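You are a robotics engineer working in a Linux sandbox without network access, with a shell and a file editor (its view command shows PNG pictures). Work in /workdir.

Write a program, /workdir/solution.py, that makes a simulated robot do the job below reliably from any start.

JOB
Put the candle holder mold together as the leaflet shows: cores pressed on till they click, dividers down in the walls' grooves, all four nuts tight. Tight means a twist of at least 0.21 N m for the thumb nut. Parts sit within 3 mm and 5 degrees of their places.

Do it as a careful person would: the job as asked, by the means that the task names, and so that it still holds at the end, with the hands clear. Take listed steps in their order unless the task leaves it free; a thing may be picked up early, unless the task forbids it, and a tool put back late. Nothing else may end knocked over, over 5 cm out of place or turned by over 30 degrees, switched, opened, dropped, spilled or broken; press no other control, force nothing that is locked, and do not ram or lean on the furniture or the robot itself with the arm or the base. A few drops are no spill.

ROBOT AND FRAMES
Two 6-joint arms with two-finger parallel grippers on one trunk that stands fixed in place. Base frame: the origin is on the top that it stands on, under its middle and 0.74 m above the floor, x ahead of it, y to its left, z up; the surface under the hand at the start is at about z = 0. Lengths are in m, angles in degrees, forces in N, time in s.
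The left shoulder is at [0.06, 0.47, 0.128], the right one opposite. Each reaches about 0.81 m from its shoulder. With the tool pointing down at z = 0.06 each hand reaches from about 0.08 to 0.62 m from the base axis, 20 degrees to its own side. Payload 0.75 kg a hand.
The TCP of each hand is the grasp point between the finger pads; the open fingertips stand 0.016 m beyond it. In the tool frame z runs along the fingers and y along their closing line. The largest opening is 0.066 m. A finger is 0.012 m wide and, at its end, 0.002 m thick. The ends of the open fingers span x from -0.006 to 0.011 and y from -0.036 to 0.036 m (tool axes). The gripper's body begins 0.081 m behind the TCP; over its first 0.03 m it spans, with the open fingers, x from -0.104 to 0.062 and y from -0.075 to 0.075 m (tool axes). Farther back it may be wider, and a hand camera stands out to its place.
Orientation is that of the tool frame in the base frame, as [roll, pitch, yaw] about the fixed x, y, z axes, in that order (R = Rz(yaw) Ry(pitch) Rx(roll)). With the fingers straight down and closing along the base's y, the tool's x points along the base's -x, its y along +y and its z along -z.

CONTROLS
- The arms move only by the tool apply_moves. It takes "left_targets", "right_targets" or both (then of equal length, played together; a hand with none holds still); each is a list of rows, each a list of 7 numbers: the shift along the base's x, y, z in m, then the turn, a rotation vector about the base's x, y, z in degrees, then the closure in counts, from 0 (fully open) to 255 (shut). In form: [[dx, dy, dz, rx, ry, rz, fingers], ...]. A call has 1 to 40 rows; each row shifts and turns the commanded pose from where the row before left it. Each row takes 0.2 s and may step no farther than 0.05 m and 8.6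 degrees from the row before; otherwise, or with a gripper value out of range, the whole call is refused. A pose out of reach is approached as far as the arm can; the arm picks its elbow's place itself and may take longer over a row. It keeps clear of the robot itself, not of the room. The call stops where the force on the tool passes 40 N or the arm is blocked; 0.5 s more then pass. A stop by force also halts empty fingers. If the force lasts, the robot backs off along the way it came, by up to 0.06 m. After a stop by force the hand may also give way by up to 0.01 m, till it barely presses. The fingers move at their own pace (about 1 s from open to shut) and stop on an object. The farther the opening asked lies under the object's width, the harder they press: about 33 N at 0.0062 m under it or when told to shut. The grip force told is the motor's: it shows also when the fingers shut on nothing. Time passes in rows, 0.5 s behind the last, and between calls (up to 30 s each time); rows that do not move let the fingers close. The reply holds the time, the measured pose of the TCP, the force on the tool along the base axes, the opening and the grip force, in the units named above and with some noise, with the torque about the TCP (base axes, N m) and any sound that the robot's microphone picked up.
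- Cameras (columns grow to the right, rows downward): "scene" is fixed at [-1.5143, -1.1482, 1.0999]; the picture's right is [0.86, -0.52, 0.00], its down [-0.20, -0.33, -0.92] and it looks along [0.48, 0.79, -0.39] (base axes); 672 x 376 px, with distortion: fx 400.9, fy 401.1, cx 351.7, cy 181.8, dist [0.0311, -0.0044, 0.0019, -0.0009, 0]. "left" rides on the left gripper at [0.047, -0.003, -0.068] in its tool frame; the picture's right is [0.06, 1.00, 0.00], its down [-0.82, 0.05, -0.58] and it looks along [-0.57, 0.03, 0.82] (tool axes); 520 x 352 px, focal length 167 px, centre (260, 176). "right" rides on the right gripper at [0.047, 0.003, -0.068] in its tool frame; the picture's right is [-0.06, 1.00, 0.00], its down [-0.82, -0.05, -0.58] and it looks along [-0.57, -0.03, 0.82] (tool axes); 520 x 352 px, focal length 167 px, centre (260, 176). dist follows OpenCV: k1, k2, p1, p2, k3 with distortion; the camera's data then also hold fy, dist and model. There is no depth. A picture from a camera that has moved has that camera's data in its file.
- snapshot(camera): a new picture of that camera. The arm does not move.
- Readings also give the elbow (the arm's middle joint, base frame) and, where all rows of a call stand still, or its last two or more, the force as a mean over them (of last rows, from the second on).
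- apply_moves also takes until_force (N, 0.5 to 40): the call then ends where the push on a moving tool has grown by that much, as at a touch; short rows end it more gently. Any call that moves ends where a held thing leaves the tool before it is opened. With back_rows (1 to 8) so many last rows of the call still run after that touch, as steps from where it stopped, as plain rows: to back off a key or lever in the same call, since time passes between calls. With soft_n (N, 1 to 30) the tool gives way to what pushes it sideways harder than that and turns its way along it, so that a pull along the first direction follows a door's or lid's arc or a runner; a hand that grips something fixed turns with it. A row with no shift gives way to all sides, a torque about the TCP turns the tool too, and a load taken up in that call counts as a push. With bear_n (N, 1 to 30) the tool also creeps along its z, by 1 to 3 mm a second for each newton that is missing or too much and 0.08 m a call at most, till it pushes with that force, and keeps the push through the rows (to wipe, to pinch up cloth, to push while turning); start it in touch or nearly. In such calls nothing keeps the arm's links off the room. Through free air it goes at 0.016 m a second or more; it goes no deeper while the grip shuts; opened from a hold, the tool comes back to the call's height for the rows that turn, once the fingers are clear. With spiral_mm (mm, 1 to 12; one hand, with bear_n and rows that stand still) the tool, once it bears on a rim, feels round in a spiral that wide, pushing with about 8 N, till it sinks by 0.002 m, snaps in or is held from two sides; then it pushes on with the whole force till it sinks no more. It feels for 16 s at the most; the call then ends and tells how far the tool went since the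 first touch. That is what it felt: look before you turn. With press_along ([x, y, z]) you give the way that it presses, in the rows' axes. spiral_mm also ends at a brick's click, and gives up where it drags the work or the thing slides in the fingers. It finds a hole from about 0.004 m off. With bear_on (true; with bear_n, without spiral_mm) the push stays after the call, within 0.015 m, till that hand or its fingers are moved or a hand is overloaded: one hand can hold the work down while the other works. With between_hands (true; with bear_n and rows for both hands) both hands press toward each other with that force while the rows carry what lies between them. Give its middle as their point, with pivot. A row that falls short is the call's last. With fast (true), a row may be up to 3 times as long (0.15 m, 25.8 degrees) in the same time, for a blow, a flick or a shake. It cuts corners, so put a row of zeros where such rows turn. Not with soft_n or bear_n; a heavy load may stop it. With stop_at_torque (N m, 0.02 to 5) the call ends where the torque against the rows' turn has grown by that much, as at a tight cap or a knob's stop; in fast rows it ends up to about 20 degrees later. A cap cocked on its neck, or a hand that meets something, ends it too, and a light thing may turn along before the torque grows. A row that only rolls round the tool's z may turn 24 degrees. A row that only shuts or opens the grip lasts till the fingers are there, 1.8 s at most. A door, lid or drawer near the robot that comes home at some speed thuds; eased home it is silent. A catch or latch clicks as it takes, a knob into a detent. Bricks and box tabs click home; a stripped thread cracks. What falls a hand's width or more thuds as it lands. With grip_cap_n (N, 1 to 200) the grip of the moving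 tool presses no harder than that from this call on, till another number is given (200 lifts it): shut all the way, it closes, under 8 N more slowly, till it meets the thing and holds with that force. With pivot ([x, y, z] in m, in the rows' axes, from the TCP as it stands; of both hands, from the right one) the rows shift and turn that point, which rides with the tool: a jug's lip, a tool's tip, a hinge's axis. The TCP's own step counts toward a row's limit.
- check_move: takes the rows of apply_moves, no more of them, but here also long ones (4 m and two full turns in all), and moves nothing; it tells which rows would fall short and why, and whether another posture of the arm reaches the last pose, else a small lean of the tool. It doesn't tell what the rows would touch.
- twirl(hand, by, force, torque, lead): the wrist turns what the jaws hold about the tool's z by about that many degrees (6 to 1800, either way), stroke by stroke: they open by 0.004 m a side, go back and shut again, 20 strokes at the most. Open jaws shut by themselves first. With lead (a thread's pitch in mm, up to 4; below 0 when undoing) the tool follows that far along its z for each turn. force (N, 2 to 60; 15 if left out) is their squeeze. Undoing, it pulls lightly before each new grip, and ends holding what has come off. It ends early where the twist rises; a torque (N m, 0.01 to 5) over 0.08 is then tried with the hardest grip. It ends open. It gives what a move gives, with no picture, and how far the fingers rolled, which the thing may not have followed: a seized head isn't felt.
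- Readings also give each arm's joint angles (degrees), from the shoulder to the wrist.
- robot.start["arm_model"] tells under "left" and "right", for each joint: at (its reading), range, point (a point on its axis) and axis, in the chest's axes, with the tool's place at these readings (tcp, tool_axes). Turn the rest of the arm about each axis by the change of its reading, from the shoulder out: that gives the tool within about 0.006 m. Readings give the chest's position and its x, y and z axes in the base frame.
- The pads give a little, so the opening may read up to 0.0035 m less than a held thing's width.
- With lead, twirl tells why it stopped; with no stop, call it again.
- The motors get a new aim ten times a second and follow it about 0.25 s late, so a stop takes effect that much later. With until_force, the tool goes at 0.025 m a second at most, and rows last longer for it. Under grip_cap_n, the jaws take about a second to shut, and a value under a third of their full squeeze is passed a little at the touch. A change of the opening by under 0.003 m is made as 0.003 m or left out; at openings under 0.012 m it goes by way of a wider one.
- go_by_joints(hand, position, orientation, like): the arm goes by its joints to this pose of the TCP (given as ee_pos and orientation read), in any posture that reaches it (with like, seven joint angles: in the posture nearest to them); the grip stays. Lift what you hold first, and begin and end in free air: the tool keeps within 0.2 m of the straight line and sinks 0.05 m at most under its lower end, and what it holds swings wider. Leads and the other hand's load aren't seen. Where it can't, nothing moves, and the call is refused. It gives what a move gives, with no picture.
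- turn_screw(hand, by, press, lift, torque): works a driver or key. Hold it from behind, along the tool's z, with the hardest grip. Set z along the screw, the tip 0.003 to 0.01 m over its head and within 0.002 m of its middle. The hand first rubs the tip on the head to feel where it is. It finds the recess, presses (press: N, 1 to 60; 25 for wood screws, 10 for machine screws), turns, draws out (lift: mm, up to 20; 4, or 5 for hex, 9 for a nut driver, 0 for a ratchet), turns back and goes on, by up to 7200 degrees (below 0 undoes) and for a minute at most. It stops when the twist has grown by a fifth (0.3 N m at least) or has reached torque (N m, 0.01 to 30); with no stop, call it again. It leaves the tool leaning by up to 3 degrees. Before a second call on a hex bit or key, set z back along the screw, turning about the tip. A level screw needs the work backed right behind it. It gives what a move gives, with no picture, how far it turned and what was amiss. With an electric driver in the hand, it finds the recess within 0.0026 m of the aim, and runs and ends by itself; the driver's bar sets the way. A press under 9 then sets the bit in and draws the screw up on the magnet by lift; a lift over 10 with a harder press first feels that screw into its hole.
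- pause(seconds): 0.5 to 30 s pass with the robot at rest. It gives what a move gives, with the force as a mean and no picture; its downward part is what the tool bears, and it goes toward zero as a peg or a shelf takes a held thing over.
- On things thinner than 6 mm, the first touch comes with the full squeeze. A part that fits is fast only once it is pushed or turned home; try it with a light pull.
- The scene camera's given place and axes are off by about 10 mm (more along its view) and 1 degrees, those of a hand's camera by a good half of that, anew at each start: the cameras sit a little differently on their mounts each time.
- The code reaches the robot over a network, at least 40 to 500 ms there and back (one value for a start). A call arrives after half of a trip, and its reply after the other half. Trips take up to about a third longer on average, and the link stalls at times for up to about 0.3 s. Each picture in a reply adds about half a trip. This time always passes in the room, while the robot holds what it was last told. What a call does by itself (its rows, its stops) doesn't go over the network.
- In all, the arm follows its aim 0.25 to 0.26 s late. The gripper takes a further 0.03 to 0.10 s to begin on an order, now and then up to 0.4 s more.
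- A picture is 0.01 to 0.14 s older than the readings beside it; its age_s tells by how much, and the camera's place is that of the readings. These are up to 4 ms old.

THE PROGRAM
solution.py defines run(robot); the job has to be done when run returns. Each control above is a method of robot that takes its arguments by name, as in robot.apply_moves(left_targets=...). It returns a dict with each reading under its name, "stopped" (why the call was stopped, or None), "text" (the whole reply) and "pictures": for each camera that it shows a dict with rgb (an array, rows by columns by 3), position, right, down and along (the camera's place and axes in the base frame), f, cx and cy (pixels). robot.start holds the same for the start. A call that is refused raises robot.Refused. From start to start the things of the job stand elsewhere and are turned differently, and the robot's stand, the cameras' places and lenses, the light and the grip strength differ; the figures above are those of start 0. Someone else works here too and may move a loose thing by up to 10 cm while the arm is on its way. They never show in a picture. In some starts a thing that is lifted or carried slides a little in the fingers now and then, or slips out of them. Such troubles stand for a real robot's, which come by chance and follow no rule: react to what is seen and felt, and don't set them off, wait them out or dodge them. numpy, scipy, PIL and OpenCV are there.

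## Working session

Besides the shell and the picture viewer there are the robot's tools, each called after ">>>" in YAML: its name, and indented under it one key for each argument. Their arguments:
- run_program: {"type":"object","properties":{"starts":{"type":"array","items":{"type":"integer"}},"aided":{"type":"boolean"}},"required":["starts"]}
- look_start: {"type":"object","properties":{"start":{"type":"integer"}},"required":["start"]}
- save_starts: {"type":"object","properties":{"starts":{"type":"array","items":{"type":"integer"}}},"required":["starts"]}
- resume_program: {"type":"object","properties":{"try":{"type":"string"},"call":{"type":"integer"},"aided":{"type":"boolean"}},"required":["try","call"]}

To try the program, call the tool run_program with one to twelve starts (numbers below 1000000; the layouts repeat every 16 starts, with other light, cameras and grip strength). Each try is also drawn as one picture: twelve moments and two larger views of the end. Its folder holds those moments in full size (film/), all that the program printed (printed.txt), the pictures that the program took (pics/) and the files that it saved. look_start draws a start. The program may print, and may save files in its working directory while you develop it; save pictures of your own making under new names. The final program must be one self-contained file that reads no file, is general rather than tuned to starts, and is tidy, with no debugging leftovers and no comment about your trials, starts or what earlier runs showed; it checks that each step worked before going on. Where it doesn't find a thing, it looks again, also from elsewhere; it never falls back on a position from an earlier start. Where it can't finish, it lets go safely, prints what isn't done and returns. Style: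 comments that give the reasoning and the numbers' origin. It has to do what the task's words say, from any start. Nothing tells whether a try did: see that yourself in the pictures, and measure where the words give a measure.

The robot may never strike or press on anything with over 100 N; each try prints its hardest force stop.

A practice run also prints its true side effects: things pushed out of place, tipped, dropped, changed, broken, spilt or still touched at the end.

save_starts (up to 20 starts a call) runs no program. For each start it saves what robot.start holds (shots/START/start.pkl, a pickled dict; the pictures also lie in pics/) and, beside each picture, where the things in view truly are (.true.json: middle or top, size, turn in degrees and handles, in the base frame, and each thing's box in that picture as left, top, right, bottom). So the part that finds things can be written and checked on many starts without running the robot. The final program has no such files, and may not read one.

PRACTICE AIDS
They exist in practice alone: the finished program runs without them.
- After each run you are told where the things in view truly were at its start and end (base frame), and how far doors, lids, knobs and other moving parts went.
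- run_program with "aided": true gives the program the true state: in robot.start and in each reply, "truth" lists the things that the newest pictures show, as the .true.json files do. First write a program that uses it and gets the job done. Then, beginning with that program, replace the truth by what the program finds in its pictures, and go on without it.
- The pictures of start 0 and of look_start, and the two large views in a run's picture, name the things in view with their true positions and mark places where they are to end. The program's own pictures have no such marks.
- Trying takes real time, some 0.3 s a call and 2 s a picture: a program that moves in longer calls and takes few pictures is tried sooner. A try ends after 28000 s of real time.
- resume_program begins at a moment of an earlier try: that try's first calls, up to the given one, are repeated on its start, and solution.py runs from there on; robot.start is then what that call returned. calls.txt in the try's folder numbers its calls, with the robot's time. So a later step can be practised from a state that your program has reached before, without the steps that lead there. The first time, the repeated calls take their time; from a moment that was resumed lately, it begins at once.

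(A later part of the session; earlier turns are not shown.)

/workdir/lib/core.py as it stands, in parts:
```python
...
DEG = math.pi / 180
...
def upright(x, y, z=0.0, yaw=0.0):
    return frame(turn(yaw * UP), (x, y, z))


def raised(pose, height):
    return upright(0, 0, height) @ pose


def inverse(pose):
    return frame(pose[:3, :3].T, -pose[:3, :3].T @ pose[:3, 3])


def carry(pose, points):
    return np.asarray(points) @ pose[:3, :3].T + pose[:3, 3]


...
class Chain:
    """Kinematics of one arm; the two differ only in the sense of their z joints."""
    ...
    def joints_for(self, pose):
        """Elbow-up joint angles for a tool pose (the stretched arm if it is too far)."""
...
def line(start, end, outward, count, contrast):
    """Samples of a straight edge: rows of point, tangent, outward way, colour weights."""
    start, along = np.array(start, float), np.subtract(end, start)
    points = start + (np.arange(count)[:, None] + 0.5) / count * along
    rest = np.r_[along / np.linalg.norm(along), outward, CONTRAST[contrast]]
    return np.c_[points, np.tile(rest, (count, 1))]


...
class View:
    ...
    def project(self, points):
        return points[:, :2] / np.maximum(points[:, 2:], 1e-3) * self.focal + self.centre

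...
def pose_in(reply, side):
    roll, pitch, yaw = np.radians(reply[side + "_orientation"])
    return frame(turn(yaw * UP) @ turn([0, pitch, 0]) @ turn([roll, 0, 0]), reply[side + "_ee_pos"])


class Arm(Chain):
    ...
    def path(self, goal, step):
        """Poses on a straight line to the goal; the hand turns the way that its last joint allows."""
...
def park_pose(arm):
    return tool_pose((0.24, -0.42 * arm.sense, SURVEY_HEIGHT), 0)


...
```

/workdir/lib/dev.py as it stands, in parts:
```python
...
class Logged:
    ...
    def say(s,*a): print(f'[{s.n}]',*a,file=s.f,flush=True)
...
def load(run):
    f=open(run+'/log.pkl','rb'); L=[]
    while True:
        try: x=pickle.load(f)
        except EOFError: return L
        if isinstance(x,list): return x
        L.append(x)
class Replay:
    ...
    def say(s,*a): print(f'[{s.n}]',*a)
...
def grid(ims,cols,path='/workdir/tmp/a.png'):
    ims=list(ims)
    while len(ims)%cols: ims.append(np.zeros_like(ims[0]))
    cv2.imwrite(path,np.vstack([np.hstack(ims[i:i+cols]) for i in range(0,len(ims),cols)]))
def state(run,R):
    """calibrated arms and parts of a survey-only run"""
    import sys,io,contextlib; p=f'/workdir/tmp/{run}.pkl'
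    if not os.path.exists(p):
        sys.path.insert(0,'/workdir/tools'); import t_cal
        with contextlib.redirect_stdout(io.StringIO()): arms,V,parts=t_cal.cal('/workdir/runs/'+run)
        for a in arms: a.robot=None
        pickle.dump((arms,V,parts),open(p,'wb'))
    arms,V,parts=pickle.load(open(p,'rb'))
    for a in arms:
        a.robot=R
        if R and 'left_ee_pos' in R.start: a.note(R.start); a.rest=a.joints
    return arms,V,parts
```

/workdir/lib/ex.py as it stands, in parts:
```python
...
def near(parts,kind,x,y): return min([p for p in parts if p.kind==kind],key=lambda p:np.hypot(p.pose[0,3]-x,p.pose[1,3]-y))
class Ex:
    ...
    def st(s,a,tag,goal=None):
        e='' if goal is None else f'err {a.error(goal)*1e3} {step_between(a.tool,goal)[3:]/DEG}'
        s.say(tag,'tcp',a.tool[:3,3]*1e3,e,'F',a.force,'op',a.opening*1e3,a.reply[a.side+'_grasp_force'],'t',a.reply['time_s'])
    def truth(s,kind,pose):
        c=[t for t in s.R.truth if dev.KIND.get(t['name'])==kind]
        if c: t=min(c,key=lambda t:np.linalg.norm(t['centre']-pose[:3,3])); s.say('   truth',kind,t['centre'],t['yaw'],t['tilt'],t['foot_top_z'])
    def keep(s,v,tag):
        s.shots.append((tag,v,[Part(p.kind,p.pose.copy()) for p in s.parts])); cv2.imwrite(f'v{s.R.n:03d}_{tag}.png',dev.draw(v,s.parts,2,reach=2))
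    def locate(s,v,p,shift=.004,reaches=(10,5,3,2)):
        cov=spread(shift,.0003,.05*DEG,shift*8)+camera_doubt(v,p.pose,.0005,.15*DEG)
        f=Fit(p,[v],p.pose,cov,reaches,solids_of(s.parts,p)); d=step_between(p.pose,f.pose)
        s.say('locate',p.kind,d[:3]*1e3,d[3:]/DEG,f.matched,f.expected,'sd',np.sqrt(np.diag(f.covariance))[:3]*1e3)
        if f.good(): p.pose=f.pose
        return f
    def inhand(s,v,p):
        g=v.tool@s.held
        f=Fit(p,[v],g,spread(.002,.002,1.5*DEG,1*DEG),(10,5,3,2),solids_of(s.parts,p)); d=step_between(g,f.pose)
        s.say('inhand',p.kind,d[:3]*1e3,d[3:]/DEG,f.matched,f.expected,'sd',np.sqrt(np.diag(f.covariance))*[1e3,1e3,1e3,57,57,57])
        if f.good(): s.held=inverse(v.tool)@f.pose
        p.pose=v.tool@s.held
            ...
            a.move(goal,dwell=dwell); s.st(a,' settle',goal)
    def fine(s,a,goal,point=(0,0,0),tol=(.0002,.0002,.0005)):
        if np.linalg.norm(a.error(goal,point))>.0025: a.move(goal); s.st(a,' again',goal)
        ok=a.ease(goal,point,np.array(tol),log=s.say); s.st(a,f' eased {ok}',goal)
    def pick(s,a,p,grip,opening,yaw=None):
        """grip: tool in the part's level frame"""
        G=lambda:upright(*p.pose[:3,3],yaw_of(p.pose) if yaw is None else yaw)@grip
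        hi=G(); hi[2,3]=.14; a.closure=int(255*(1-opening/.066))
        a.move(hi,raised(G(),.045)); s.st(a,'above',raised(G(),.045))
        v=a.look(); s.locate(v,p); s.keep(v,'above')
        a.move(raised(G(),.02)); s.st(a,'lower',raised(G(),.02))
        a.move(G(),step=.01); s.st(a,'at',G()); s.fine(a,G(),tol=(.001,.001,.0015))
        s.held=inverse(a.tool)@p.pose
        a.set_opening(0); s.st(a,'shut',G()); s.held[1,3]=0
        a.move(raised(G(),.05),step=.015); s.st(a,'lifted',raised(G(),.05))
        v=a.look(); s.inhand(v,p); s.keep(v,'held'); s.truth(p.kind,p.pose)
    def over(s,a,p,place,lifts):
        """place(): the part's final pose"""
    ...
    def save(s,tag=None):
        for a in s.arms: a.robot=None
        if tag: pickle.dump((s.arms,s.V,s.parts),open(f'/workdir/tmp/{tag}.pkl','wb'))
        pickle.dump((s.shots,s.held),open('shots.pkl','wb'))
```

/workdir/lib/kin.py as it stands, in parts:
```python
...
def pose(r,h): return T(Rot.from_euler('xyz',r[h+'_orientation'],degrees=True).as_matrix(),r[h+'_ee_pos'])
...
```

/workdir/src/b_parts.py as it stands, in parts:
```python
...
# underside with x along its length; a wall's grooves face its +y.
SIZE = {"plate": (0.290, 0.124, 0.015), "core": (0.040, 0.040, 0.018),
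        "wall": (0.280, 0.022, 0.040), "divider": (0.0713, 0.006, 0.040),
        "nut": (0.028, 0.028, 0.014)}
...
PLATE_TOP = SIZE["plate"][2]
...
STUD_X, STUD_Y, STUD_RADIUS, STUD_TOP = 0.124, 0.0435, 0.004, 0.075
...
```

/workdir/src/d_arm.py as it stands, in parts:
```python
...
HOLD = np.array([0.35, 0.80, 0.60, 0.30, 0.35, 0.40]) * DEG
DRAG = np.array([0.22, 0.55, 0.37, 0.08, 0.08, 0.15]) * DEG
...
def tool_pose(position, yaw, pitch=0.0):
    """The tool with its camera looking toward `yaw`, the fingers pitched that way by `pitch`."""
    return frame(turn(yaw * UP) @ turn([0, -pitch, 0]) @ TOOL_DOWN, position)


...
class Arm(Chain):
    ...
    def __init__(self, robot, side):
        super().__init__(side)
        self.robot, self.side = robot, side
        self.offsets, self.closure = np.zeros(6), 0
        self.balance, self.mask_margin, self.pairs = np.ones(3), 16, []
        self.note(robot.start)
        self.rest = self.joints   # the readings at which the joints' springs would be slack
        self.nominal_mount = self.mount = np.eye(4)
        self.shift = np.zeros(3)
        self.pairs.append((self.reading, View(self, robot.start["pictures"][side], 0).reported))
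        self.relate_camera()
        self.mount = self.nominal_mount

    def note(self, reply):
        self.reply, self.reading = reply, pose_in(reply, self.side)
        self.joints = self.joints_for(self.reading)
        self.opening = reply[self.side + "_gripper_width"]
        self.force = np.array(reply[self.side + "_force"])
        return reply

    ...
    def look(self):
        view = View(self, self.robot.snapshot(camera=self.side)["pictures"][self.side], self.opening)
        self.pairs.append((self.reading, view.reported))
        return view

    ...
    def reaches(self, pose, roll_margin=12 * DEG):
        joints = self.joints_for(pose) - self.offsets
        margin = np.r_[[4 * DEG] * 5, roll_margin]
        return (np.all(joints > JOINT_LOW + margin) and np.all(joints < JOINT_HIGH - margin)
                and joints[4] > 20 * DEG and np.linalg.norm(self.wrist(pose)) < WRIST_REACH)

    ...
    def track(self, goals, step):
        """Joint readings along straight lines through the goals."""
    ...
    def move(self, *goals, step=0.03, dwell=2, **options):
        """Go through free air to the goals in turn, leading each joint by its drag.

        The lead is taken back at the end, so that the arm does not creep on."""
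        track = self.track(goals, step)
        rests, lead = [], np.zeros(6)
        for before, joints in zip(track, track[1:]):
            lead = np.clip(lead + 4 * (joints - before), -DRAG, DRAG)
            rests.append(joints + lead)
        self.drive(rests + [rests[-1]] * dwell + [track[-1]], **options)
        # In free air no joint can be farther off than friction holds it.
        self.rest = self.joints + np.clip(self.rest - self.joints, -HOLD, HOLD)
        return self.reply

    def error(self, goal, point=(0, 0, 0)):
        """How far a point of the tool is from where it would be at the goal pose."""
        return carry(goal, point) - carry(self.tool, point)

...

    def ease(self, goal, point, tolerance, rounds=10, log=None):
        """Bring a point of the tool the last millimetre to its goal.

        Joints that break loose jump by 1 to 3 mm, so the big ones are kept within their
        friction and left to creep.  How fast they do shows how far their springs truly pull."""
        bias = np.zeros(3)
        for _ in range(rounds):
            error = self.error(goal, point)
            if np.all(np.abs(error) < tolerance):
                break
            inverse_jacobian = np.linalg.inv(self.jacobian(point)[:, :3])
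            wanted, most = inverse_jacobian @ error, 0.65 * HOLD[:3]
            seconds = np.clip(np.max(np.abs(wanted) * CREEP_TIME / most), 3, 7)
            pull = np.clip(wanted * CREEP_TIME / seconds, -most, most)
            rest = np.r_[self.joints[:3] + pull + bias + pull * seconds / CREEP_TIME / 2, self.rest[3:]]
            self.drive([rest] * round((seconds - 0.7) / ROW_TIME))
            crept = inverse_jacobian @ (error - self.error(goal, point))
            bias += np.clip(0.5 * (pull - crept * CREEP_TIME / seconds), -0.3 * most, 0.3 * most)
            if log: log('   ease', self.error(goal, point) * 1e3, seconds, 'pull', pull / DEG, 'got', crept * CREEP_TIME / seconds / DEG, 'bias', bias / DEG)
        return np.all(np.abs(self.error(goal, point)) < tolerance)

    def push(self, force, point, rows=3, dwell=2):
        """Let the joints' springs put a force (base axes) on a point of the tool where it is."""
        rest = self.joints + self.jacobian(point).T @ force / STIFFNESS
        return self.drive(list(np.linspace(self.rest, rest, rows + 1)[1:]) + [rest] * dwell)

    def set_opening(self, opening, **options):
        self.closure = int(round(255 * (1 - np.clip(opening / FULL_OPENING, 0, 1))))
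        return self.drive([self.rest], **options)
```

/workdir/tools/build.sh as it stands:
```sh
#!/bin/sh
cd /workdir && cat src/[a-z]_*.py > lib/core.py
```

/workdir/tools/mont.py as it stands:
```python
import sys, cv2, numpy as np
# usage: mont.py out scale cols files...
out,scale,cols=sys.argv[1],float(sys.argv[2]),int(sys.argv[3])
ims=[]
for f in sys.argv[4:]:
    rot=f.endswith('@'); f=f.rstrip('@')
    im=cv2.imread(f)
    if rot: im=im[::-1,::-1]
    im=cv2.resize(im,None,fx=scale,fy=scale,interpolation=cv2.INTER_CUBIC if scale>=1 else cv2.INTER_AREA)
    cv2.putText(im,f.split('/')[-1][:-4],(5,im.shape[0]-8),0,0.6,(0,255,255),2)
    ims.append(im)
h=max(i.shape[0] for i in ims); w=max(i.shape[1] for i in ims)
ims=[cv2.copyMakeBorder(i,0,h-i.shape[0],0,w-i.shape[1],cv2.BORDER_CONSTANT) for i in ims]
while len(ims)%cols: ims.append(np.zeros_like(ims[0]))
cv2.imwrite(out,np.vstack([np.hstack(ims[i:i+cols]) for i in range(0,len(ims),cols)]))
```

```bash
cd /workdir && python3 - <<'E'
import sys; sys.path.insert(0,'/workdir/lib')
from core import *
import dev
L=dev.load('/workdir/runs/012_start8')
ch=Chain('right')
for i in list(range(139,158)):
    r=L[i][2]
    if 'right_ee_pos' in r: print(i,r['time_s'],r['right_ee_pos'],r['right_orientation'],r['right_joint angles'],ch.joints_for(pose_in(r,'right'))/DEG,'| idle',r['left_ee_pos'],r['left_orientation'],r['left_joint angles'])
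print(list(r.keys()))
E
```

```text
139 588.8 [0.1886, 0.0048, 0.0531] [-179.1, 0.4, -114.6] [75.2, 31.7, 0.0, 77.6, -1.0, 70.5, 10.1] [75.23 31.62 77.74 -1.01 70.4  10.17] | idle [0.242, 0.4279, 0.2362] [177.4, -0.5, -180.0] [15.7, -31.9, 0.0, 117.8, -2.4, 95.3, 15.4]
140 590.2 [0.1891, 0.004, 0.0526] [-179.0, 0.3, -114.5] [75.2, 31.7, 0.0, 77.8, -1.1, 70.5, 10.1] [75.19 31.6  77.87 -1.1  70.4  10.06] | idle [0.242, 0.4279, 0.2362] [177.4, -0.5, -180.0] [15.7, -31.9, 0.0, 117.8, -2.4, 95.3, 15.4]
141 597.0 [0.1875, 0.0052, 0.0526] [-179.0, 0.5, -114.6] [75.4, 31.7, 0.0, 77.7, -1.1, 70.3, 10.3] [75.42 31.62 77.85 -1.14 70.22 10.4 ] | idle [0.242, 0.4279, 0.2362] [177.4, -0.5, -180.0] [15.7, -31.9, 0.0, 117.8, -2.4, 95.3, 15.4]
142 603.8 [0.1875, 0.0035, 0.0504] [-179.0, 0.2, -114.6] [75.3, 31.7, 0.0, 78.2, -1.1, 70.2, 10.2] [75.34 31.65 78.23 -1.08 70.09 10.32] | idle [0.242, 0.4279, 0.2362] [177.4, -0.5, -180.0] [15.7, -31.9, 0.0, 117.8, -2.4, 95.3, 15.4]
143 610.5 [0.1882, 0.0037, 0.0529] [-179.0, 0.0, -114.5] [75.3, 31.7, 0.0, 77.6, -1.0, 70.9, 10.1] [75.26 31.68 77.67 -1.04 70.82 10.1 ] | idle [0.242, 0.4279, 0.2362] [177.4, -0.5, -180.0] [15.7, -31.9, 0.0, 117.8, -2.4, 95.3, 15.4]
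144 617.3 [0.1891, 0.0081, 0.0548] [-179.3, 0.9, -114.6] [75.3, 31.8, 0.0, 77.1, -0.9, 70.4, 10.1] [75.23 31.79 77.1  -0.9  70.34 10.13] | idle [0.242, 0.4279, 0.2362] [177.4, -0.5, -180.0] [15.7, -31.9, 0.0, 117.8, -2.4, 95.3, 15.4]
145 624.2 [0.1894, 0.0069, 0.0539] [-179.1, 0.8, -114.7] [75.2, 31.8, 0.0, 77.2, -1.1, 70.4, 10.3] [75.23 31.73 77.39 -1.09 70.25 10.3 ] | idle [0.242, 0.4279, 0.2362] [177.4, -0.5, -180.0] [15.7, -31.9, 0.0, 117.8, -2.4, 95.3, 15.4]
146 631.0 [0.1883, 0.0057, 0.0523] [-179.1, 0.5, -114.6] [75.3, 31.8, 0.0, 77.5, -1.0, 70.3, 10.2] [75.3  31.76 77.66 -1.03 70.25 10.25] | idle [0.242, 0.4279, 0.2362] [177.4, -0.5, -180.0] [15.7, -31.9, 0.0, 117.8, -2.4, 95.3, 15.4]
147 637.7 [0.1885, 0.0052, 0.0504] [-179.2, 0.5, -114.7] [75.2, 31.8, 0.0, 77.9, -1.0, 70.0, 10.2] [75.22 31.79 77.98 -0.93 69.87 10.24] | idle [0.242, 0.4279, 0.2362] [177.4, -0.5, -180.0] [15.7, -31.9, 0.0, 117.8, -2.4, 95.3, 15.4]
148 644.5 [0.1882, 0.0027, 0.0512] [-179.1, -0.1, -114.7] [75.2, 31.7, 0.0, 77.9, -0.9, 70.7, 10.1] [75.18 31.67 78.04 -0.92 70.55 10.19] | idle [0.242, 0.4279, 0.2362] [177.4, -0.5, -180.0] [15.7, -31.9, 0.0, 117.8, -2.4, 95.3, 15.4]
149 651.3 [0.1888, 0.0058, 0.053] [-179.2, 0.4, -114.7] [75.2, 31.9, 0.0, 77.3, -0.9, 70.6, 10.1] [75.2  31.81 77.43 -0.91 70.51 10.2 ] | idle [0.242, 0.4279, 0.2362] [177.4, -0.5, -180.0] [15.7, -31.9, 0.0, 117.8, -2.4, 95.3, 15.4]
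150 658.1 [0.1886, 0.0055, 0.0518] [-179.2, 0.3, -114.7] [75.2, 31.9, 0.0, 77.4, -0.9, 70.5, 10.1] [75.21 31.89 77.53 -0.89 70.42 10.21] | idle [0.242, 0.4279, 0.2362] [177.4, -0.5, -180.0] [15.7, -31.9, 0.0, 117.8, -2.4, 95.3, 15.4]
151 659.6 [0.189, 0.0053, 0.0512] [-179.2, 0.4, -114.7] [75.2, 31.9, 0.0, 77.6, -0.9, 70.2, 10.1] [75.16 31.85 77.73 -0.91 70.17 10.17] | idle [0.242, 0.4279, 0.2362] [177.4, -0.5, -180.0] [15.7, -31.9, 0.0, 117.8, -2.4, 95.3, 15.4]
152 661.2 [0.1884, 0.0041, 0.0472] [-179.1, -0.1, -114.7] [75.2, 32.2, 0.0, 77.9, -0.9, 70.2, 10.1] [75.2  32.21 77.9  -0.92 70.14 10.21] | idle [0.242, 0.4279, 0.2362] [177.4, -0.5, -180.0] [15.7, -31.9, 0.0, 117.8, -2.4, 95.3, 15.4]
153 662.8 [0.1896, 0.0037, 0.0431] [-179.0, -0.2, -114.7] [75.1, 32.6, 0.0, 78.1, -1.0, 69.7, 10.1] [75.09 32.57 78.12 -1.01 69.68 10.14] | idle [0.242, 0.4279, 0.2362] [177.4, -0.5, -180.0] [15.7, -31.9, 0.0, 117.8, -2.4, 95.3, 15.4]
154 664.3 [0.1894, 0.0038, 0.0402] [-179.0, -0.3, -114.7] [75.1, 32.8, 0.0, 78.2, -1.0, 69.4, 10.1] [75.1  32.85 78.21 -1.   69.4  10.16] | idle [0.242, 0.4279, 0.2362] [177.4, -0.5, -180.0] [15.7, -31.9, 0.0, 117.8, -2.4, 95.3, 15.4]
155 665.9 [0.1895, 0.0039, 0.0401] [-179.0, -0.2, -114.7] [75.1, 32.8, 0.0, 78.3, -1.0, 69.3, 10.1] [75.1  32.82 78.29 -1.02 69.26 10.16] | idle [0.242, 0.4279, 0.2362] [177.4, -0.5, -180.0] [15.7, -31.9, 0.0, 117.8, -2.4, 95.3, 15.4]
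156 667.5 [0.1893, 0.0042, 0.039] [-179.1, -0.2, -114.7] [75.1, 32.9, 0.0, 78.3, -1.0, 69.1, 10.1] [75.09 32.93 78.32 -0.91 69.11 10.12] | idle [0.242, 0.4279, 0.2362] [177.4, -0.5, -180.0] [15.7, -31.9, 0.0, 117.8, -2.4, 95.3, 15.4]
157 669.0 [0.1895, 0.0041, 0.0391] [-179.0, -0.2, -114.7] [75.1, 32.9, 0.0, 78.3, -1.0, 69.1, 10.1] [75.11 32.93 78.3  -1.02 69.14 10.17] | idle [0.242, 0.4279, 0.2362] [177.4, -0.5, -180.0] [15.7, -31.9, 0.0, 117.8, -2.4, 95.3, 15.4]
['stopped', 'text', 'time_s', 'left_ee_pos', 'left_orientation', 'left_force', 'left_mean force', 'left_ft_torque', 'left_gripper_width', 'left_grasp_force', 'left_joint angles', 'left_elbow', 'right_ee_pos', 'right_orientation', 'right_force', 'right_mean force', 'right_ft_torque', 'right_gripper_width', 'right_grasp_force', 'right_joint angles', 'right_elbow', "right joints allow a turn about the tool's z of", 'chest position', 'chest axes', 'truth', 'pictures']
```

```bash
cd /workdir && tail -3 runs/012_start8/calls.txt | cut -c1-200 && python3 - <<'E'
s=open('src/d_arm.py').read()
a=s.index("        # In free air no joint can be farther"); b=s.index("    def error(self")
s=s[:a]+'''        if not self.reply["stopped"]:
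            # Where a sliding joint came to rest tells how far off its spring and drag are reckoned.
            slid = np.abs(track[-1] - track[max(0, len(track) - 5)]) > 0.3 * DEG
            miss = slid * np.clip(self.joints - track[-1], -HOLD, HOLD)
            self.drag = np.clip(self.drag - 0.12 * miss * np.sign(lead), DRAG / 2, HOLD)
            self.rest = self.joints + np.clip(self.rest + 0.7 * miss - self.joints, -HOLD, HOLD)
        return self.reply

'''+s[b:]
s=s.replace("lead = np.clip(lead + 4 * (joints - before), -DRAG, DRAG)","lead = np.clip(lead + 4 * (joints - before), -self.drag, self.drag)")
s=s.replace("        self.rest = self.joints   #","        self.drag = DRAG\n        self.rest = self.joints   #")
a=s.index("    def ease(self"); b=s.index("    def push(self")
s=s[:a]+s[b:]
open('src/d_arm.py','w').write(s)
s=open('lib/dev.py').read()
s=s.replace("a.note(R.start); a.rest=a.joints","a.note(R.start); a.rest=a.joints; a.drag=getattr(a,'drag',c.DRAG)")
open('lib/dev.py','w').write(s)
s=open('lib/ex.py').read()
a=s.index("    def fine("); b=s.index("    def pick(")
s=s[:a]+'''    def fine(s,a,goal,point=(0,0,0),tol=(.001,.001,.0015),n=3):
        for i in range(n):
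            if np.all(abs(a.error(goal,point))<tol): break
            a.move(goal); s.st(a,' again',goal)
'''+s[b:]
open('lib/ex.py','w').write(s)
s=open('src/b_parts.py').read()
s=s.replace('"plate": (0.290, 0.124, 0.015)','"plate": (0.290, 0.124, 0.016)')
open('src/b_parts.py','w').write(s)
E
tools/build.sh
cat > solution.py <<'E'
import sys; sys.path.insert(0,'/workdir/lib')
from ex import *
def run(robot):
    E=Ex(robot,'cores8'); a=E.L
    E.plate.size=np.array(SIZE['plate'])
    for xy,side in (((.251,.315),1),((.459,.235),-1)):
        p=near(E.parts,'wall',*xy)
        # plate yaw +90: plate +y is base -x.  A wall on the +y side has its grooves to -y.
        place=lambda:E.plate.pose@upright(0,side*STUD_Y,PLATE_TOP,math.pi*(side>0))
        best=None
        for flip in (0,math.pi):
            grip=tool_pose((0,0,.036),flip)
            m=min(175*DEG-abs(a.joints_for(T@grip)[5]) for T in (p.pose,place()))
            E.say('flip',flip,m/DEG,a.reaches(raised(p.pose@grip,.1)),a.reaches(raised(place()@grip,.07)))
            if best is None or m>best[0]: best=(m,grip)
        E.pick(a,p,best[1],.05)
        goal=E.over(a,p,place,(.095,.072)); pt=E.held[:3,3]
        g=goal(.063); a.move(g,step=.004); E.st(a,'hover',g); E.fine(a,g,pt)
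        for h in (.052,.04,.02,0):
            a.move(goal(h),step=.004); E.st(a,f'down {h}',goal(h))
            v=a.look(); E.inhand(v,p); E.keep(v,'down'); E.truth('wall',p.pose)
        a.push(np.array([0,0,-8]),pt); E.st(a,'push',goal(0))
        a.push(np.zeros(3),pt); E.st(a,'unloaded',goal(0))
        a.set_opening(.034); E.st(a,'open',goal(0))
        a.move(raised(a.tool,.07)); E.st(a,'up')
        v=a.look(); p.pose=place(); E.locate(v,E.plate); E.locate(v,p); E.keep(v,'done'); E.truth('wall',p.pose); E.truth('plate',p.pose)
    a.move(raised(a.tool,.05),park_pose(a))
    E.save('walls8')
E
```

```text
206 672.2 s apply_moves
207 672.3 s snapshot
208 677.4 s apply_moves
```

>>> resume_program:
  try: "012_start8"
  call: 208
  aided: true

```text
start 8: the program ran to its end; ended at 768 s after 56 calls; force stops 0; side effects: none; picture: runs/013_start8/film.png
truly, at the start (base frame, m): mold base plate middle [0.19, 0.069, 0.038], turned -90.0 degrees; grooved mold wall middle [0.458, 0.238, 0.02], turned 0.0 degrees; grooved mold wall middle [0.251, 0.317, 0.02], turned -166.0 degrees; mold divider middle [0.221, -0.205, 0.026], turned -90.0 degrees; mold divider middle [0.257, -0.205, 0.026], turned -90.0 degrees; mold divider middle [0.293, -0.205, 0.026], turned -90.0 degrees; mold divider middle [0.329, -0.205, 0.026], turned -90.0 degrees; round mold core middle [0.376, -0.015, 0.009], turned -74.0 degrees; round mold core middle [0.145, -0.174, 0.009], turned 143.0 degrees; round mold core middle [0.378, 0.052, 0.009], turned -79.0 degrees; thumb nut middle [0.36, -0.116, 0.007], turned 68.0 degrees; thumb nut middle [0.384, -0.253, 0.007], turned -163.0 degrees; thumb nut middle [0.325, -0.296, 0.007], turned 44.0 degrees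; thumb nut middle [0.401, -0.171, 0.007], turned -120.0 degrees; leaflet middle [0.569, -0.021, 0.133], turned -94.0 degrees; large mixing cup middle [0.57, -0.44, 0.054], turned 131.0 degrees
truly, at the end (base frame, m): mold base plate middle [0.189, 0.071, 0.038], turned -90.0 degrees; grooved mold wall middle [0.232, 0.07, 0.037], turned 90.0 degrees; grooved mold wall middle [0.146, 0.071, 0.037], turned -90.0 degrees; mold divider middle [0.221, -0.205, 0.026], turned -90.0 degrees; mold divider middle [0.257, -0.205, 0.026], turned -90.0 degrees; mold divider middle [0.293, -0.205, 0.026], turned -90.0 degrees; mold divider middle [0.329, -0.205, 0.026], turned -90.0 degrees; round mold core middle [0.189, 0.07, 0.027], turned -73.0 degrees; round mold core middle [0.19, 0.002, 0.026], turned 144.0 degrees; round mold core middle [0.186, 0.146, 0.032], turned -80.0 degrees; thumb nut middle [0.36, -0.116, 0.007], turned 68.0 degrees; thumb nut middle [0.384, -0.253, 0.007], turned -163.0 degrees; thumb nut middle [0.325, -0.296, 0.007], turned 44.0 degrees; thumb nut middle [0.401, -0.171, 0.007], turned -120.0 degrees; poured mosaic piece middle [0.21, 0.504, 0.008], turned -120.0 degrees; poured mosaic piece middle [0.316, 0.506, 0.008], turned -75.0 degrees
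```

```bash
cd /workdir && cut -c1-170 runs/013_start8/log.txt; ls runs/013_start8/*.png
```

```text
[0] flip 0 48.34601405090927 True True
[0] flip 3.141592653589793 7.0649049668638355 True False
[1] above tcp [249.69 315.53  80.36] err [ 1.56 -0.72  0.64] [-0.4   0.04 -0.12] F [-0.1  0.6 -0.8] op 50.5 0.1 t 684.6
[2] locate wall [ 1.02 -0.71 -0.79] [-0.   -0.05 -0.12] 108 117 sd [0.14 0.11 0.2 ]
[3] lower tcp [249.45 315.35  54.57] err [ 0.63 -0.11  0.64] [-0.08  0.03  0.1 ] F [ 0.1 -0.7 -0.1] op 50.5 0.0 t 686.2
[4] at tcp [249.91 315.33  35.63] err [ 0.17 -0.08 -0.42] [-0.24  0.04  0.03] F [ 0.  -0.5 -0.1] op 50.5 0.0 t 688.0
[5] shut tcp [249.92 315.13  35.74] err [ 0.16  0.12 -0.53] [-0.15  0.04  0.13] F [-0.6 -0.5  0.4] op 21.5 32.7 t 689.1
[6] lifted tcp [249.58 316.17  84.66] err [ 0.51 -0.93  0.56] [-0.08 -0.06 -0.13] F [-1.4  1.1 -2.4] op 21.5 33.2 t 691.3
[7] inhand wall [-0.18  0.18  0.69] [-0.08  0.17 -0.06] 84 101 sd [0.1  0.41 0.14 0.61 0.06 0.03]
[7]    truth wall [0.25, 0.318, 0.07] -166.0 0 [0.049, 0.09]
[9] over 0.095 tcp [147.31  67.57 147.09] err [-0.83  1.02  0.25] [ 0.14 -0.26 -0.11] F [-0.2 -2.4 -1.4] op 21.5 33.0 t 697.7
[10] inhand wall [ 0.09 -0.04 -3.46] [-0.15  0.   -0.  ] 85 101 sd [0.11 0.43 0.15 0.65 0.07 0.03]
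[10] locate plate [-0.    0.99 -0.06] [0.02 0.   0.15] 25 25 sd [2.13 0.36 0.59]
[10]    truth wall [0.148, 0.07, 0.131] -90.0 1 [0.109, 0.152]
[11] over 0.072 tcp [145.71  68.69 128.28] err [-0.29 -0.13 -0.53] [ 0.23  0.02 -0.11] F [ 0.  -0.5 -1.5] op 21.5 32.3 t 699.7
[12] inhand wall [ 0.03  0.02 -0.03] [ 0.01 -0.02 -0.  ] 83 101 sd [0.11 0.44 0.15 0.66 0.07 0.03]
[12] locate plate [-0.01  0.08 -0.  ] [0.   0.   0.02] 25 25 sd [1.01 0.38 0.56]
[12]    truth wall [0.146, 0.071, 0.112] -90.0 0 [0.091, 0.133]
[13] hover tcp [146.48  68.5  118.57] err [-1.14  0.06  0.21] [ 0.46  0.04 -0.17] F [ 0.8 -2.7 -1.6] op 21.5 32.5 t 701.9
[14]  again tcp [146.38  68.5  118.57] err [-1.04  0.06  0.21] [ 0.46  0.03 -0.17] F [ 0.  -1.6 -2. ] op 21.5 33.0 t 703.2
[15]  again tcp [145.16  69.77 118.5 ] err [ 0.18 -1.21  0.27] [ 0.06 -0.27  0.03] F [-0.4 -0.3 -2.5] op 21.5 33.0 t 704.6
[16]  again tcp [145.48  68.78 118.7 ] err [-0.14 -0.22  0.07] [ 0.16 -0.07  0.03] F [ 0.5 -2.  -2.6] op 21.5 32.7 t 706.0
[17] down 0.052 tcp [144.76  68.26 110.75] err [ 0.58  0.3  -2.98] [-0.02  0.32  0.2 ] F [ 1.1  0.4 -1.9] op 21.5 33.0 t 707.9
[18] inhand wall [-0.17  0.1   0.01] [0.14 0.29 0.09] 86 101 sd [0.11 0.43 0.15 0.64 0.07 0.03]
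[18]    truth wall [0.145, 0.07, 0.094] -89.0 1 [0.073, 0.115]
[19] down 0.04 tcp [145.32  65.16 101.51] err [ 0.01  3.43 -5.74] [0.15 0.93 0.38] F [ 0.9 -2.5  6.9] op 21.5 33.7 t 710.3
[20] inhand wall [-0.2   0.43 -2.09] [1.16 1.8  0.72] 47 103 sd [0.16 0.6  0.24 0.92 0.14 0.05]
[20]    truth wall [0.146, 0.067, 0.085] -89.0 5 [0.054, 0.116]
[21] down 0.02 tcp [145.67  64.47  97.74] err [ -0.33   4.12 -21.98] [0.38 2.43 0.28] F [-1.5  7.5 29.1] op 21.5 32.4 t 713.3
[22] inhand wall [-1.75  0.75  0.9 ] [1.79 3.77 0.8 ] 51 101 sd [0.14 0.53 0.17 0.8  0.1  0.04]
[22]    truth wall [0.146, 0.067, 0.084] -89.0 5 [0.052, 0.116]
[23] down 0 tcp [146.55  67.71  47.87] err [-1.22  0.88  7.89] [-0.01 -0.47 -0.14] F [ 0.7 -0.9 11.9] op 21.5 33.2 t 717.1
[24] inhand wall [-2.    0.26  6.21] [ 0.73 -0.56  0.05] 78 90 sd [0.1  0.42 0.12 0.63 0.06 0.03]
[24]    truth wall [0.146, 0.071, 0.037] -90.0 0 [0.017, 0.057]
[25] push tcp [146.65  67.81  47.87] err [-1.14 -1.52  1.66] [ 0.72  0.09 -0.1 ] F [ 0.   3.5 23.2] op 21.5 32.8 t 718.9
[26] unloaded tcp [146.55  67.71  47.87] err [-1.04 -1.43  1.66] [ 0.72  0.09 -0.1 ] F [ 0.2  4.6 14.3] op 21.5 32.7 t 720.5
[27] open tcp [144.34  68.4   40.27] err [ 1.17 -2.12  9.26] [ 0.54 -0.91 -0.48] F [ 0.1 -0.6 -0.6] op 33.5 0.1 t 721.4
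[28] up tcp [142.66  73.81  96.62]  F [ 0.4 -0.3  0.1] op 33.5 0.1 t 723.4
[29] locate plate [ 0.71 -0.29 -1.38] [ 0.13  0.06 -0.23] 65 65 sd [0.57 0.06 0.17]
[29] locate wall [-1.11  0.6  -1.5 ] [-0.01 -0.08 -0.2 ] 100 107 sd [0.17 0.11 0.21]
[29]    truth wall [0.146, 0.071, 0.037] -90.0 0 [0.017, 0.057]
[29]    truth plate [0.189, 0.071, 0.038] -90.0 0 [0.0, 0.075]
[29] flip 0 18.459094302725806 True True
[29] flip 3.141592653589793 25.00396938045326 True True
[30] above tcp [456.78 237.92  74.46] err [ 2.12 -2.51  6.54] [-0.44 -0.77 -0.13] F [-1.   0.9 -0.8] op 50.5 0.1 t 728.6
[31] locate wall [-1.06  0.46  0.04] [ 0.03  0.07 -0.03] 107 116 sd [0.13 0.11 0.18]
[32] lower tcp [455.32 237.57  53.04] err [ 2.53 -1.7   3.  ] [-0.48  0.1  -0.12] F [-1.1  0.9 -0.9] op 50.5 0.1 t 730.2
[33] at tcp [458.29 235.21  35.72] err [-0.44  0.66  0.32] [-0.02 -0.22 -0.02] F [ 1.3 -0.7 -0.7] op 50.5 0.1 t 731.9
[34] shut tcp [458.2  235.11  35.73] err [-0.35  0.76  0.31] [ 0.08 -0.22  0.09] F [0.6 0.4 0. ] op 21.5 32.9 t 733.3
[35] lifted tcp [457.69 235.03  84.65] err [0.16 0.85 1.38] [ 0.08 -0.16  0.  ] F [ 0.6 -0.7 -2.8] op 21.5 33.1 t 735.5
[36] inhand wall [0.37 0.3  0.64] [ 0.55 -0.19 -0.07] 85 102 sd [0.12 0.34 0.12 0.51 0.06 0.03]
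[36]    truth wall [0.458, 0.237, 0.069] 0.0 0 [0.049, 0.089]
[38] over 0.095 tcp [232.79  67.82 145.4 ] err [ 0.06  1.81 -0.13] [ 0.05  0.42 -0.06] F [ 0.8 -1.6 -1.9] op 21.5 32.9 t 742.4
[39] inhand wall [ 0.01  0.16 -0.23] [0.31 0.11 0.01] 82 102 sd [0.11 0.35 0.12 0.53 0.06 0.03]
[39] locate plate [0. 0. 0.] [0. 0. 0.] 0 0 sd [2.13 2.13 0.6 ]
[39]    truth wall [0.234, 0.07, 0.132] 90.0 0 [0.111, 0.153]
[40] over 0.072 tcp [232.66  70.65 122.45] err [ 0.17 -1.08  0.05] [-0.14 -0.18 -0.03] F [ 0.6  0.4 -3.2] op 21.5 33.4 t 744.4
[41] inhand wall [0.09 0.27 0.06] [ 0.41 -0.09 -0.  ] 88 102 sd [0.11 0.35 0.12 0.52 0.06 0.03]
[41] locate plate [0. 0. 0.] [0. 0. 0.] 0 0 sd [2.12 2.12 0.6 ]
[41]    truth wall [0.233, 0.073, 0.109] 90.0 0 [0.088, 0.13]
[42] hover tcp [233.24  69.41 113.72] err [-0.39  0.12 -0.27] [0.06 0.11 0.04] F [ 0.9  1.3 -3. ] op 21.5 33.1 t 746.6
[43] down 0.052 tcp [230.91  69.62 102.24] err [ 1.93 -0.1   0.2 ] [-0.02  0.2   0.03] F [ 0.2 -1.7 -2.5] op 21.5 33.1 t 748.6
[44] inhand wall [-0.01  0.07 -0.02] [ 0.1  -0.01  0.02] 91 102 sd [0.11 0.33 0.11 0.5  0.06 0.03]
[44]    truth wall [0.232, 0.071, 0.089] 90.0 1 [0.069, 0.109]
[45] down 0.04 tcp [231.48  69.34  90.34] err [1.37 0.2  0.12] [-0.1  -0.22 -0.  ] F [ 0.   0.6 -3.7] op 21.5 32.6 t 750.8
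[46] inhand wall [-0.06 -0.09 -0.03] [-0.15  0.01  0.01] 89 102 sd [0.11 0.34 0.11 0.51 0.06 0.03]
[46]    truth wall [0.232, 0.071, 0.077] 90.0 1 [0.056, 0.098]
[47] down 0.02 tcp [231.88  68.67  69.6 ] err [0.98 0.93 0.89] [-0.   -0.02  0.04] F [ 0.8 -0.2 -2.6] op 21.5 32.9 t 753.3
[48] inhand wall [ 0.01  0.11 -0.01] [ 0.18 -0.04  0.01] 83 94 sd [0.11 0.36 0.11 0.55 0.06 0.03]
[48]    truth wall [0.232, 0.07, 0.056] 90.0 1 [0.036, 0.077]
[49] down 0 tcp [231.56  68.8   51.13] err [ 1.29  0.81 -0.64] [-0.14  0.02  0.07] F [ 0.  -2.1 -3.1] op 21.5 33.7 t 755.9
[50] inhand wall [0.06 0.22 0.03] [ 0.34 -0.02 -0.  ] 82 92 sd [0.12 0.4  0.11 0.6  0.07 0.03]
[50]    truth wall [0.232, 0.07, 0.038] 90.0 1 [0.017, 0.058]
[51] push tcp [231.57  68.8   50.74] err [ 1.3   0.76 -0.27] [-0.48  0.1   0.08] F [ 1.  -2.2  6.2] op 21.5 32.7 t 757.6
[52] unloaded tcp [231.17  68.79  50.65] err [ 1.7   0.77 -0.18] [-0.58  0.1   0.08] F [ 0.9  0.1 -1.8] op 21.5 33.1 t 759.2
[53] open tcp [231.5   67.81  50.75] err [ 1.37  1.75 -0.28] [-0.37  0.39  0.09] F [ 0.1 -0.4 -1.3] op 33.5 0.0 t 760.2
[54] up tcp [231.73  66.33 123.23]  F [ 0.4 -1.2 -1. ] op 33.5 0.0 t 762.2
[55] locate plate [ 0.36  0.03 -0.01] [-0.01 -0.    0.01] 41 42 sd [0.89 0.12 0.59]
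[55] locate wall [-1.08  1.19 -0.22] [0.01 0.06 0.1 ] 96 105 sd [0.17 0.11 0.26]
[55]    truth wall [0.232, 0.07, 0.037] 90.0 0 [0.017, 0.057]
[55]    truth plate [0.189, 0.071, 0.038] -90.0 0 [0.0, 0.075]
runs/013_start8/film.png
runs/013_start8/v002_above.png
runs/013_start8/v007_held.png
runs/013_start8/v010_over.png
runs/013_start8/v012_over.png
runs/013_start8/v018_down.png
runs/013_start8/v020_down.png
runs/013_start8/v022_down.png
runs/013_start8/v024_down.png
runs/013_start8/v029_done.png
runs/013_start8/v031_above.png
runs/013_start8/v036_held.png
runs/013_start8/v039_over.png
runs/013_start8/v041_over.png
runs/013_start8/v044_down.png
runs/013_start8/v046_down.png
runs/013_start8/v048_down.png
runs/013_start8/v050_down.png
runs/013_start8/v055_done.png
```

```bash
cd /workdir && python3 tools/mont.py tmp/a.png 0.75 2 runs/013_start8/v012_over.png runs/013_start8/v020_down.png runs/013_start8/v029_done.png runs/013_start8/v041_over.png
```

```text
(no output)
```

View /workdir/tmp/a.png

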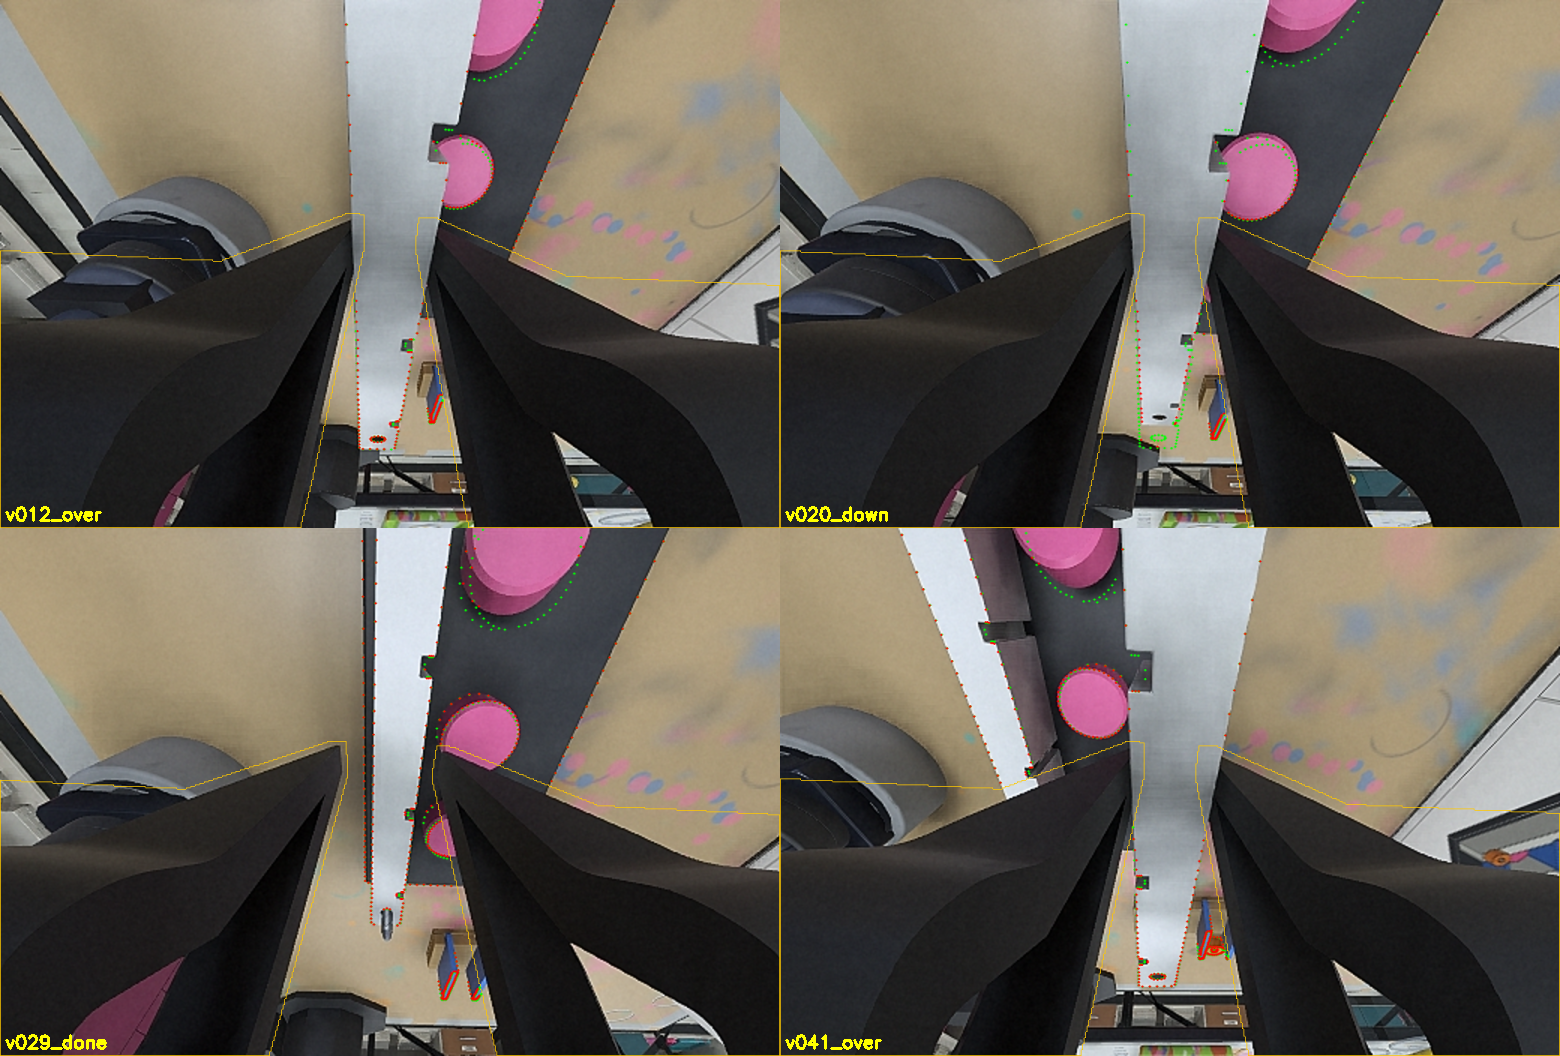

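```bash
cd /workdir && python3 - <<'E'
import sys; sys.path.insert(0,'/workdir/lib')
from core import *
import dev,pickle
L=dev.load('/workdir/runs/013_start8')
for i in (0,7,10,12,18,24,55):
    print(i,[(t['centre'],t['tilt']) for t in L[i][2].get('truth',[]) if 'core' in t['name']])
shots,_=pickle.load(open('runs/013_start8/shots.pkl','rb'))
print([s[0] for s in shots])
ims=[]
for k,(x,y) in ((12,(130,40)),(12,(215,55)),(16,(100,40)),(17,(200,60)),(3,(250,60)),(0,(240,70))):
    v=shots[k][1]; im=v.raw[y:y+80,x:x+90,::-1]; ims.append(cv2.resize(im,None,fx=6,fy=6,interpolation=cv2.INTER_CUBIC))
dev.grid(ims,3)
E
```

```text
0 [([0.187, 0.073, 0.032], 20), ([0.19, 0.0, 0.026], 0), ([0.187, 0.144, 0.032], 21)]
7 [([0.187, 0.073, 0.032], 20), ([0.19, 0.0, 0.026], 0), ([0.187, 0.144, 0.032], 21)]
10 [([0.187, 0.073, 0.032], 20), ([0.19, 0.0, 0.026], 0), ([0.187, 0.144, 0.032], 21)]
12 [([0.187, 0.073, 0.032], 20), ([0.19, 0.0, 0.026], 0), ([0.187, 0.144, 0.032], 21)]
18 [([0.187, 0.073, 0.032], 20), ([0.19, 0.0, 0.026], 0), ([0.187, 0.144, 0.032], 21)]
24 [([0.187, 0.074, 0.032], 20), ([0.19, 0.002, 0.026], 0), ([0.186, 0.146, 0.032], 21)]
55 [([0.189, 0.07, 0.027], 0), ([0.19, 0.002, 0.026], 0), ([0.186, 0.146, 0.032], 21)]
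['above', 'held', 'over', 'over', 'down', 'down', 'down', 'down', 'done', 'above', 'held', 'over', 'over', 'down', 'down', 'down', 'down', 'done']
```

View /workdir/tmp/a.png

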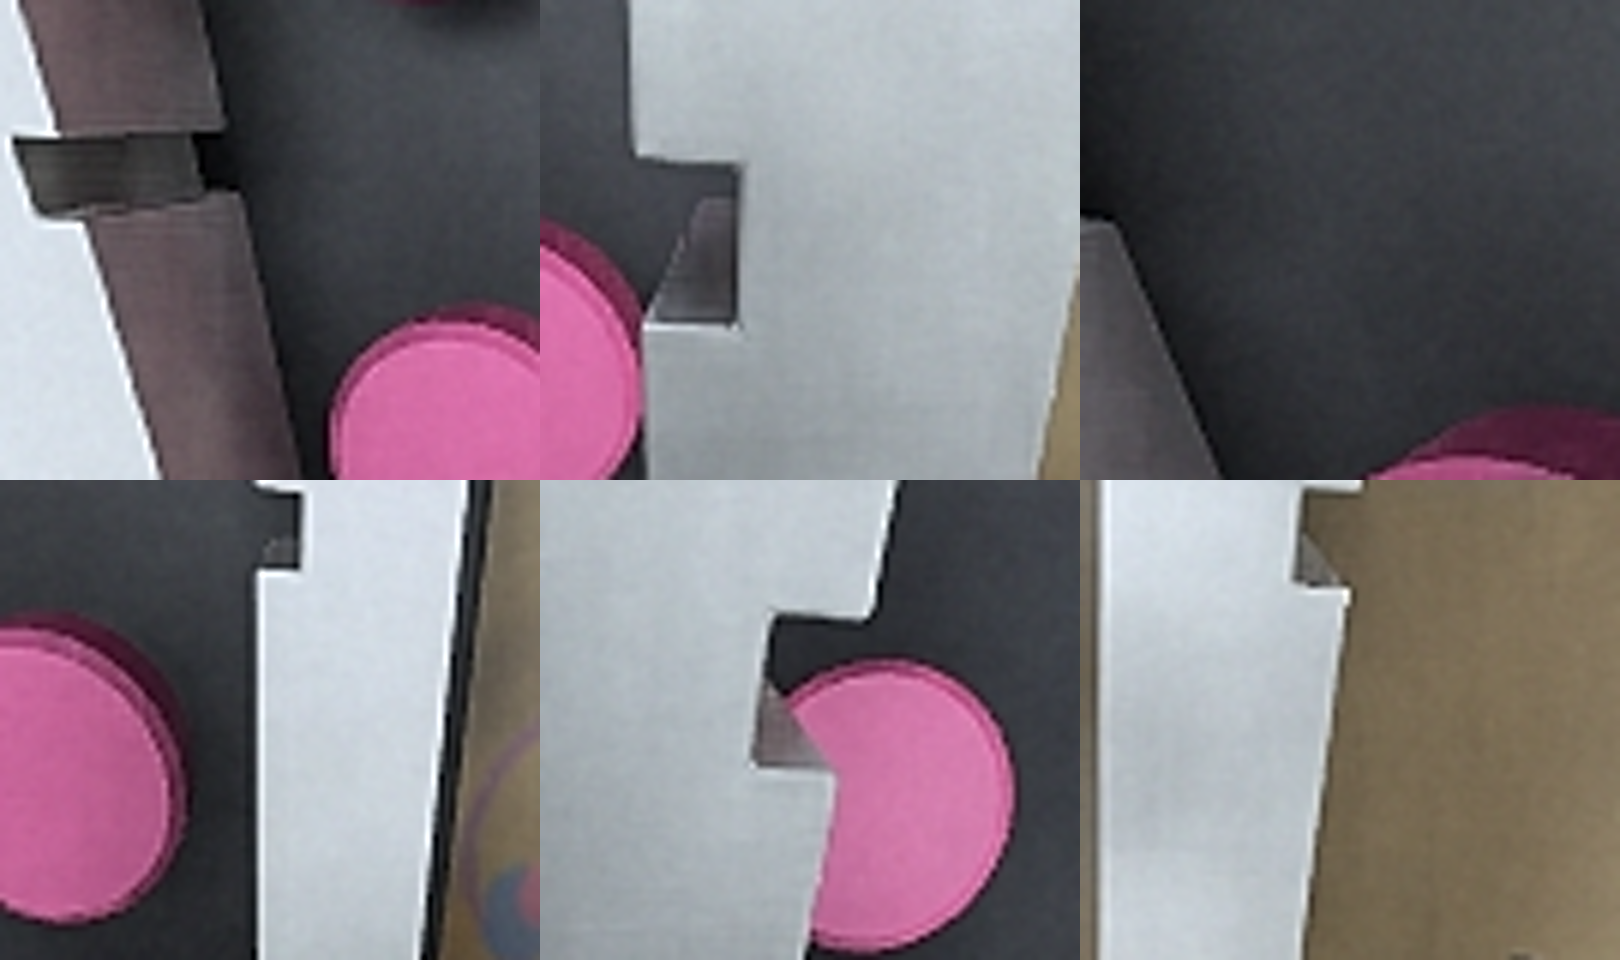

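```bash
cd /workdir && cat > tools/ortho.py <<'E'
import sys; sys.path.insert(0,'/workdir/lib')
from core import *
import dev,pickle
def ortho(v,pose,xr,yr,z,k=20,step=1):
    xs=np.arange(xr[0],xr[1],1/k); ys=np.arange(yr[0],yr[1],1/k); X,Y=np.meshgrid(xs,ys)
    P=np.c_[X.ravel(),Y.ravel(),np.full(X.size,z)]*1e-3
    U=v.project(carry(inverse(v.camera)@pose,P)).reshape(*X.shape,2)
    im=cv2.remap(np.ascontiguousarray(v.raw[:,:,::-1]),np.float32(U),None,cv2.INTER_CUBIC)
    for x in np.arange(np.ceil(xr[0]),xr[1],step):
        c=int((x-xr[0])*k); cv2.line(im,(c,0),(c,12 if x%5 else 25),(0,0,255))
        if x%5==0: cv2.putText(im,'%d'%x,(c-10,40),0,.4,(0,0,255))
    for y in np.arange(np.ceil(yr[0]),yr[1],step):
        c=int((y-yr[0])*k); cv2.line(im,(0,c),(12 if y%5 else 25,c),(0,0,255))
        if y%5==0: cv2.putText(im,'%d'%y,(28,c+4),0,.4,(0,0,255))
    return im
E
python3 - <<'E'
import sys; sys.path.insert(0,'/workdir/tools')
from ortho import *
shots,_=pickle.load(open('runs/013_start8/shots.pkl','rb'))
ims=[]
for k,w in ((1,2),(10,1),(0,2),(9,1)):
    tag,v,parts=shots[k]; p=parts[w]
    sx=np.sign((inverse(p.pose)@v.camera)[0,3])
    for x in (sx*34.5,-sx*34.5,-sx*103.5):
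        ims.append(ortho(v,p.pose,(x-10,x+10),(-14,14),40))
dev.grid(ims,6)
import json
print([ (t['name'],t['size']) for t in json.load(open('shots/8/pics/000_scene.true.json'))['things']])
E
```

```text
[('mold base plate', [0.29, 0.124, 0.075]), ('grooved mold wall', [0.28, 0.022, 0.04]), ('grooved mold wall', [0.28, 0.022, 0.04]), ('mold divider', [0.071, 0.006, 0.04]), ('mold divider', [0.071, 0.006, 0.04]), ('mold divider', [0.071, 0.006, 0.04]), ('mold divider', [0.071, 0.006, 0.04]), ('round mold core', [0.04, 0.04, 0.018]), ('round mold core', [0.04, 0.04, 0.018]), ('round mold core', [0.04, 0.04, 0.018]), ('thumb nut', [0.029, 0.029, 0.014]), ('thumb nut', [0.029, 0.029, 0.014]), ('thumb nut', [0.029, 0.029, 0.014]), ('thumb nut', [0.029, 0.029, 0.014]), ('leaflet', [0.42, 0.193, 0.265]), ('large mixing cup', [0.082, 0.078, 0.108])]
```

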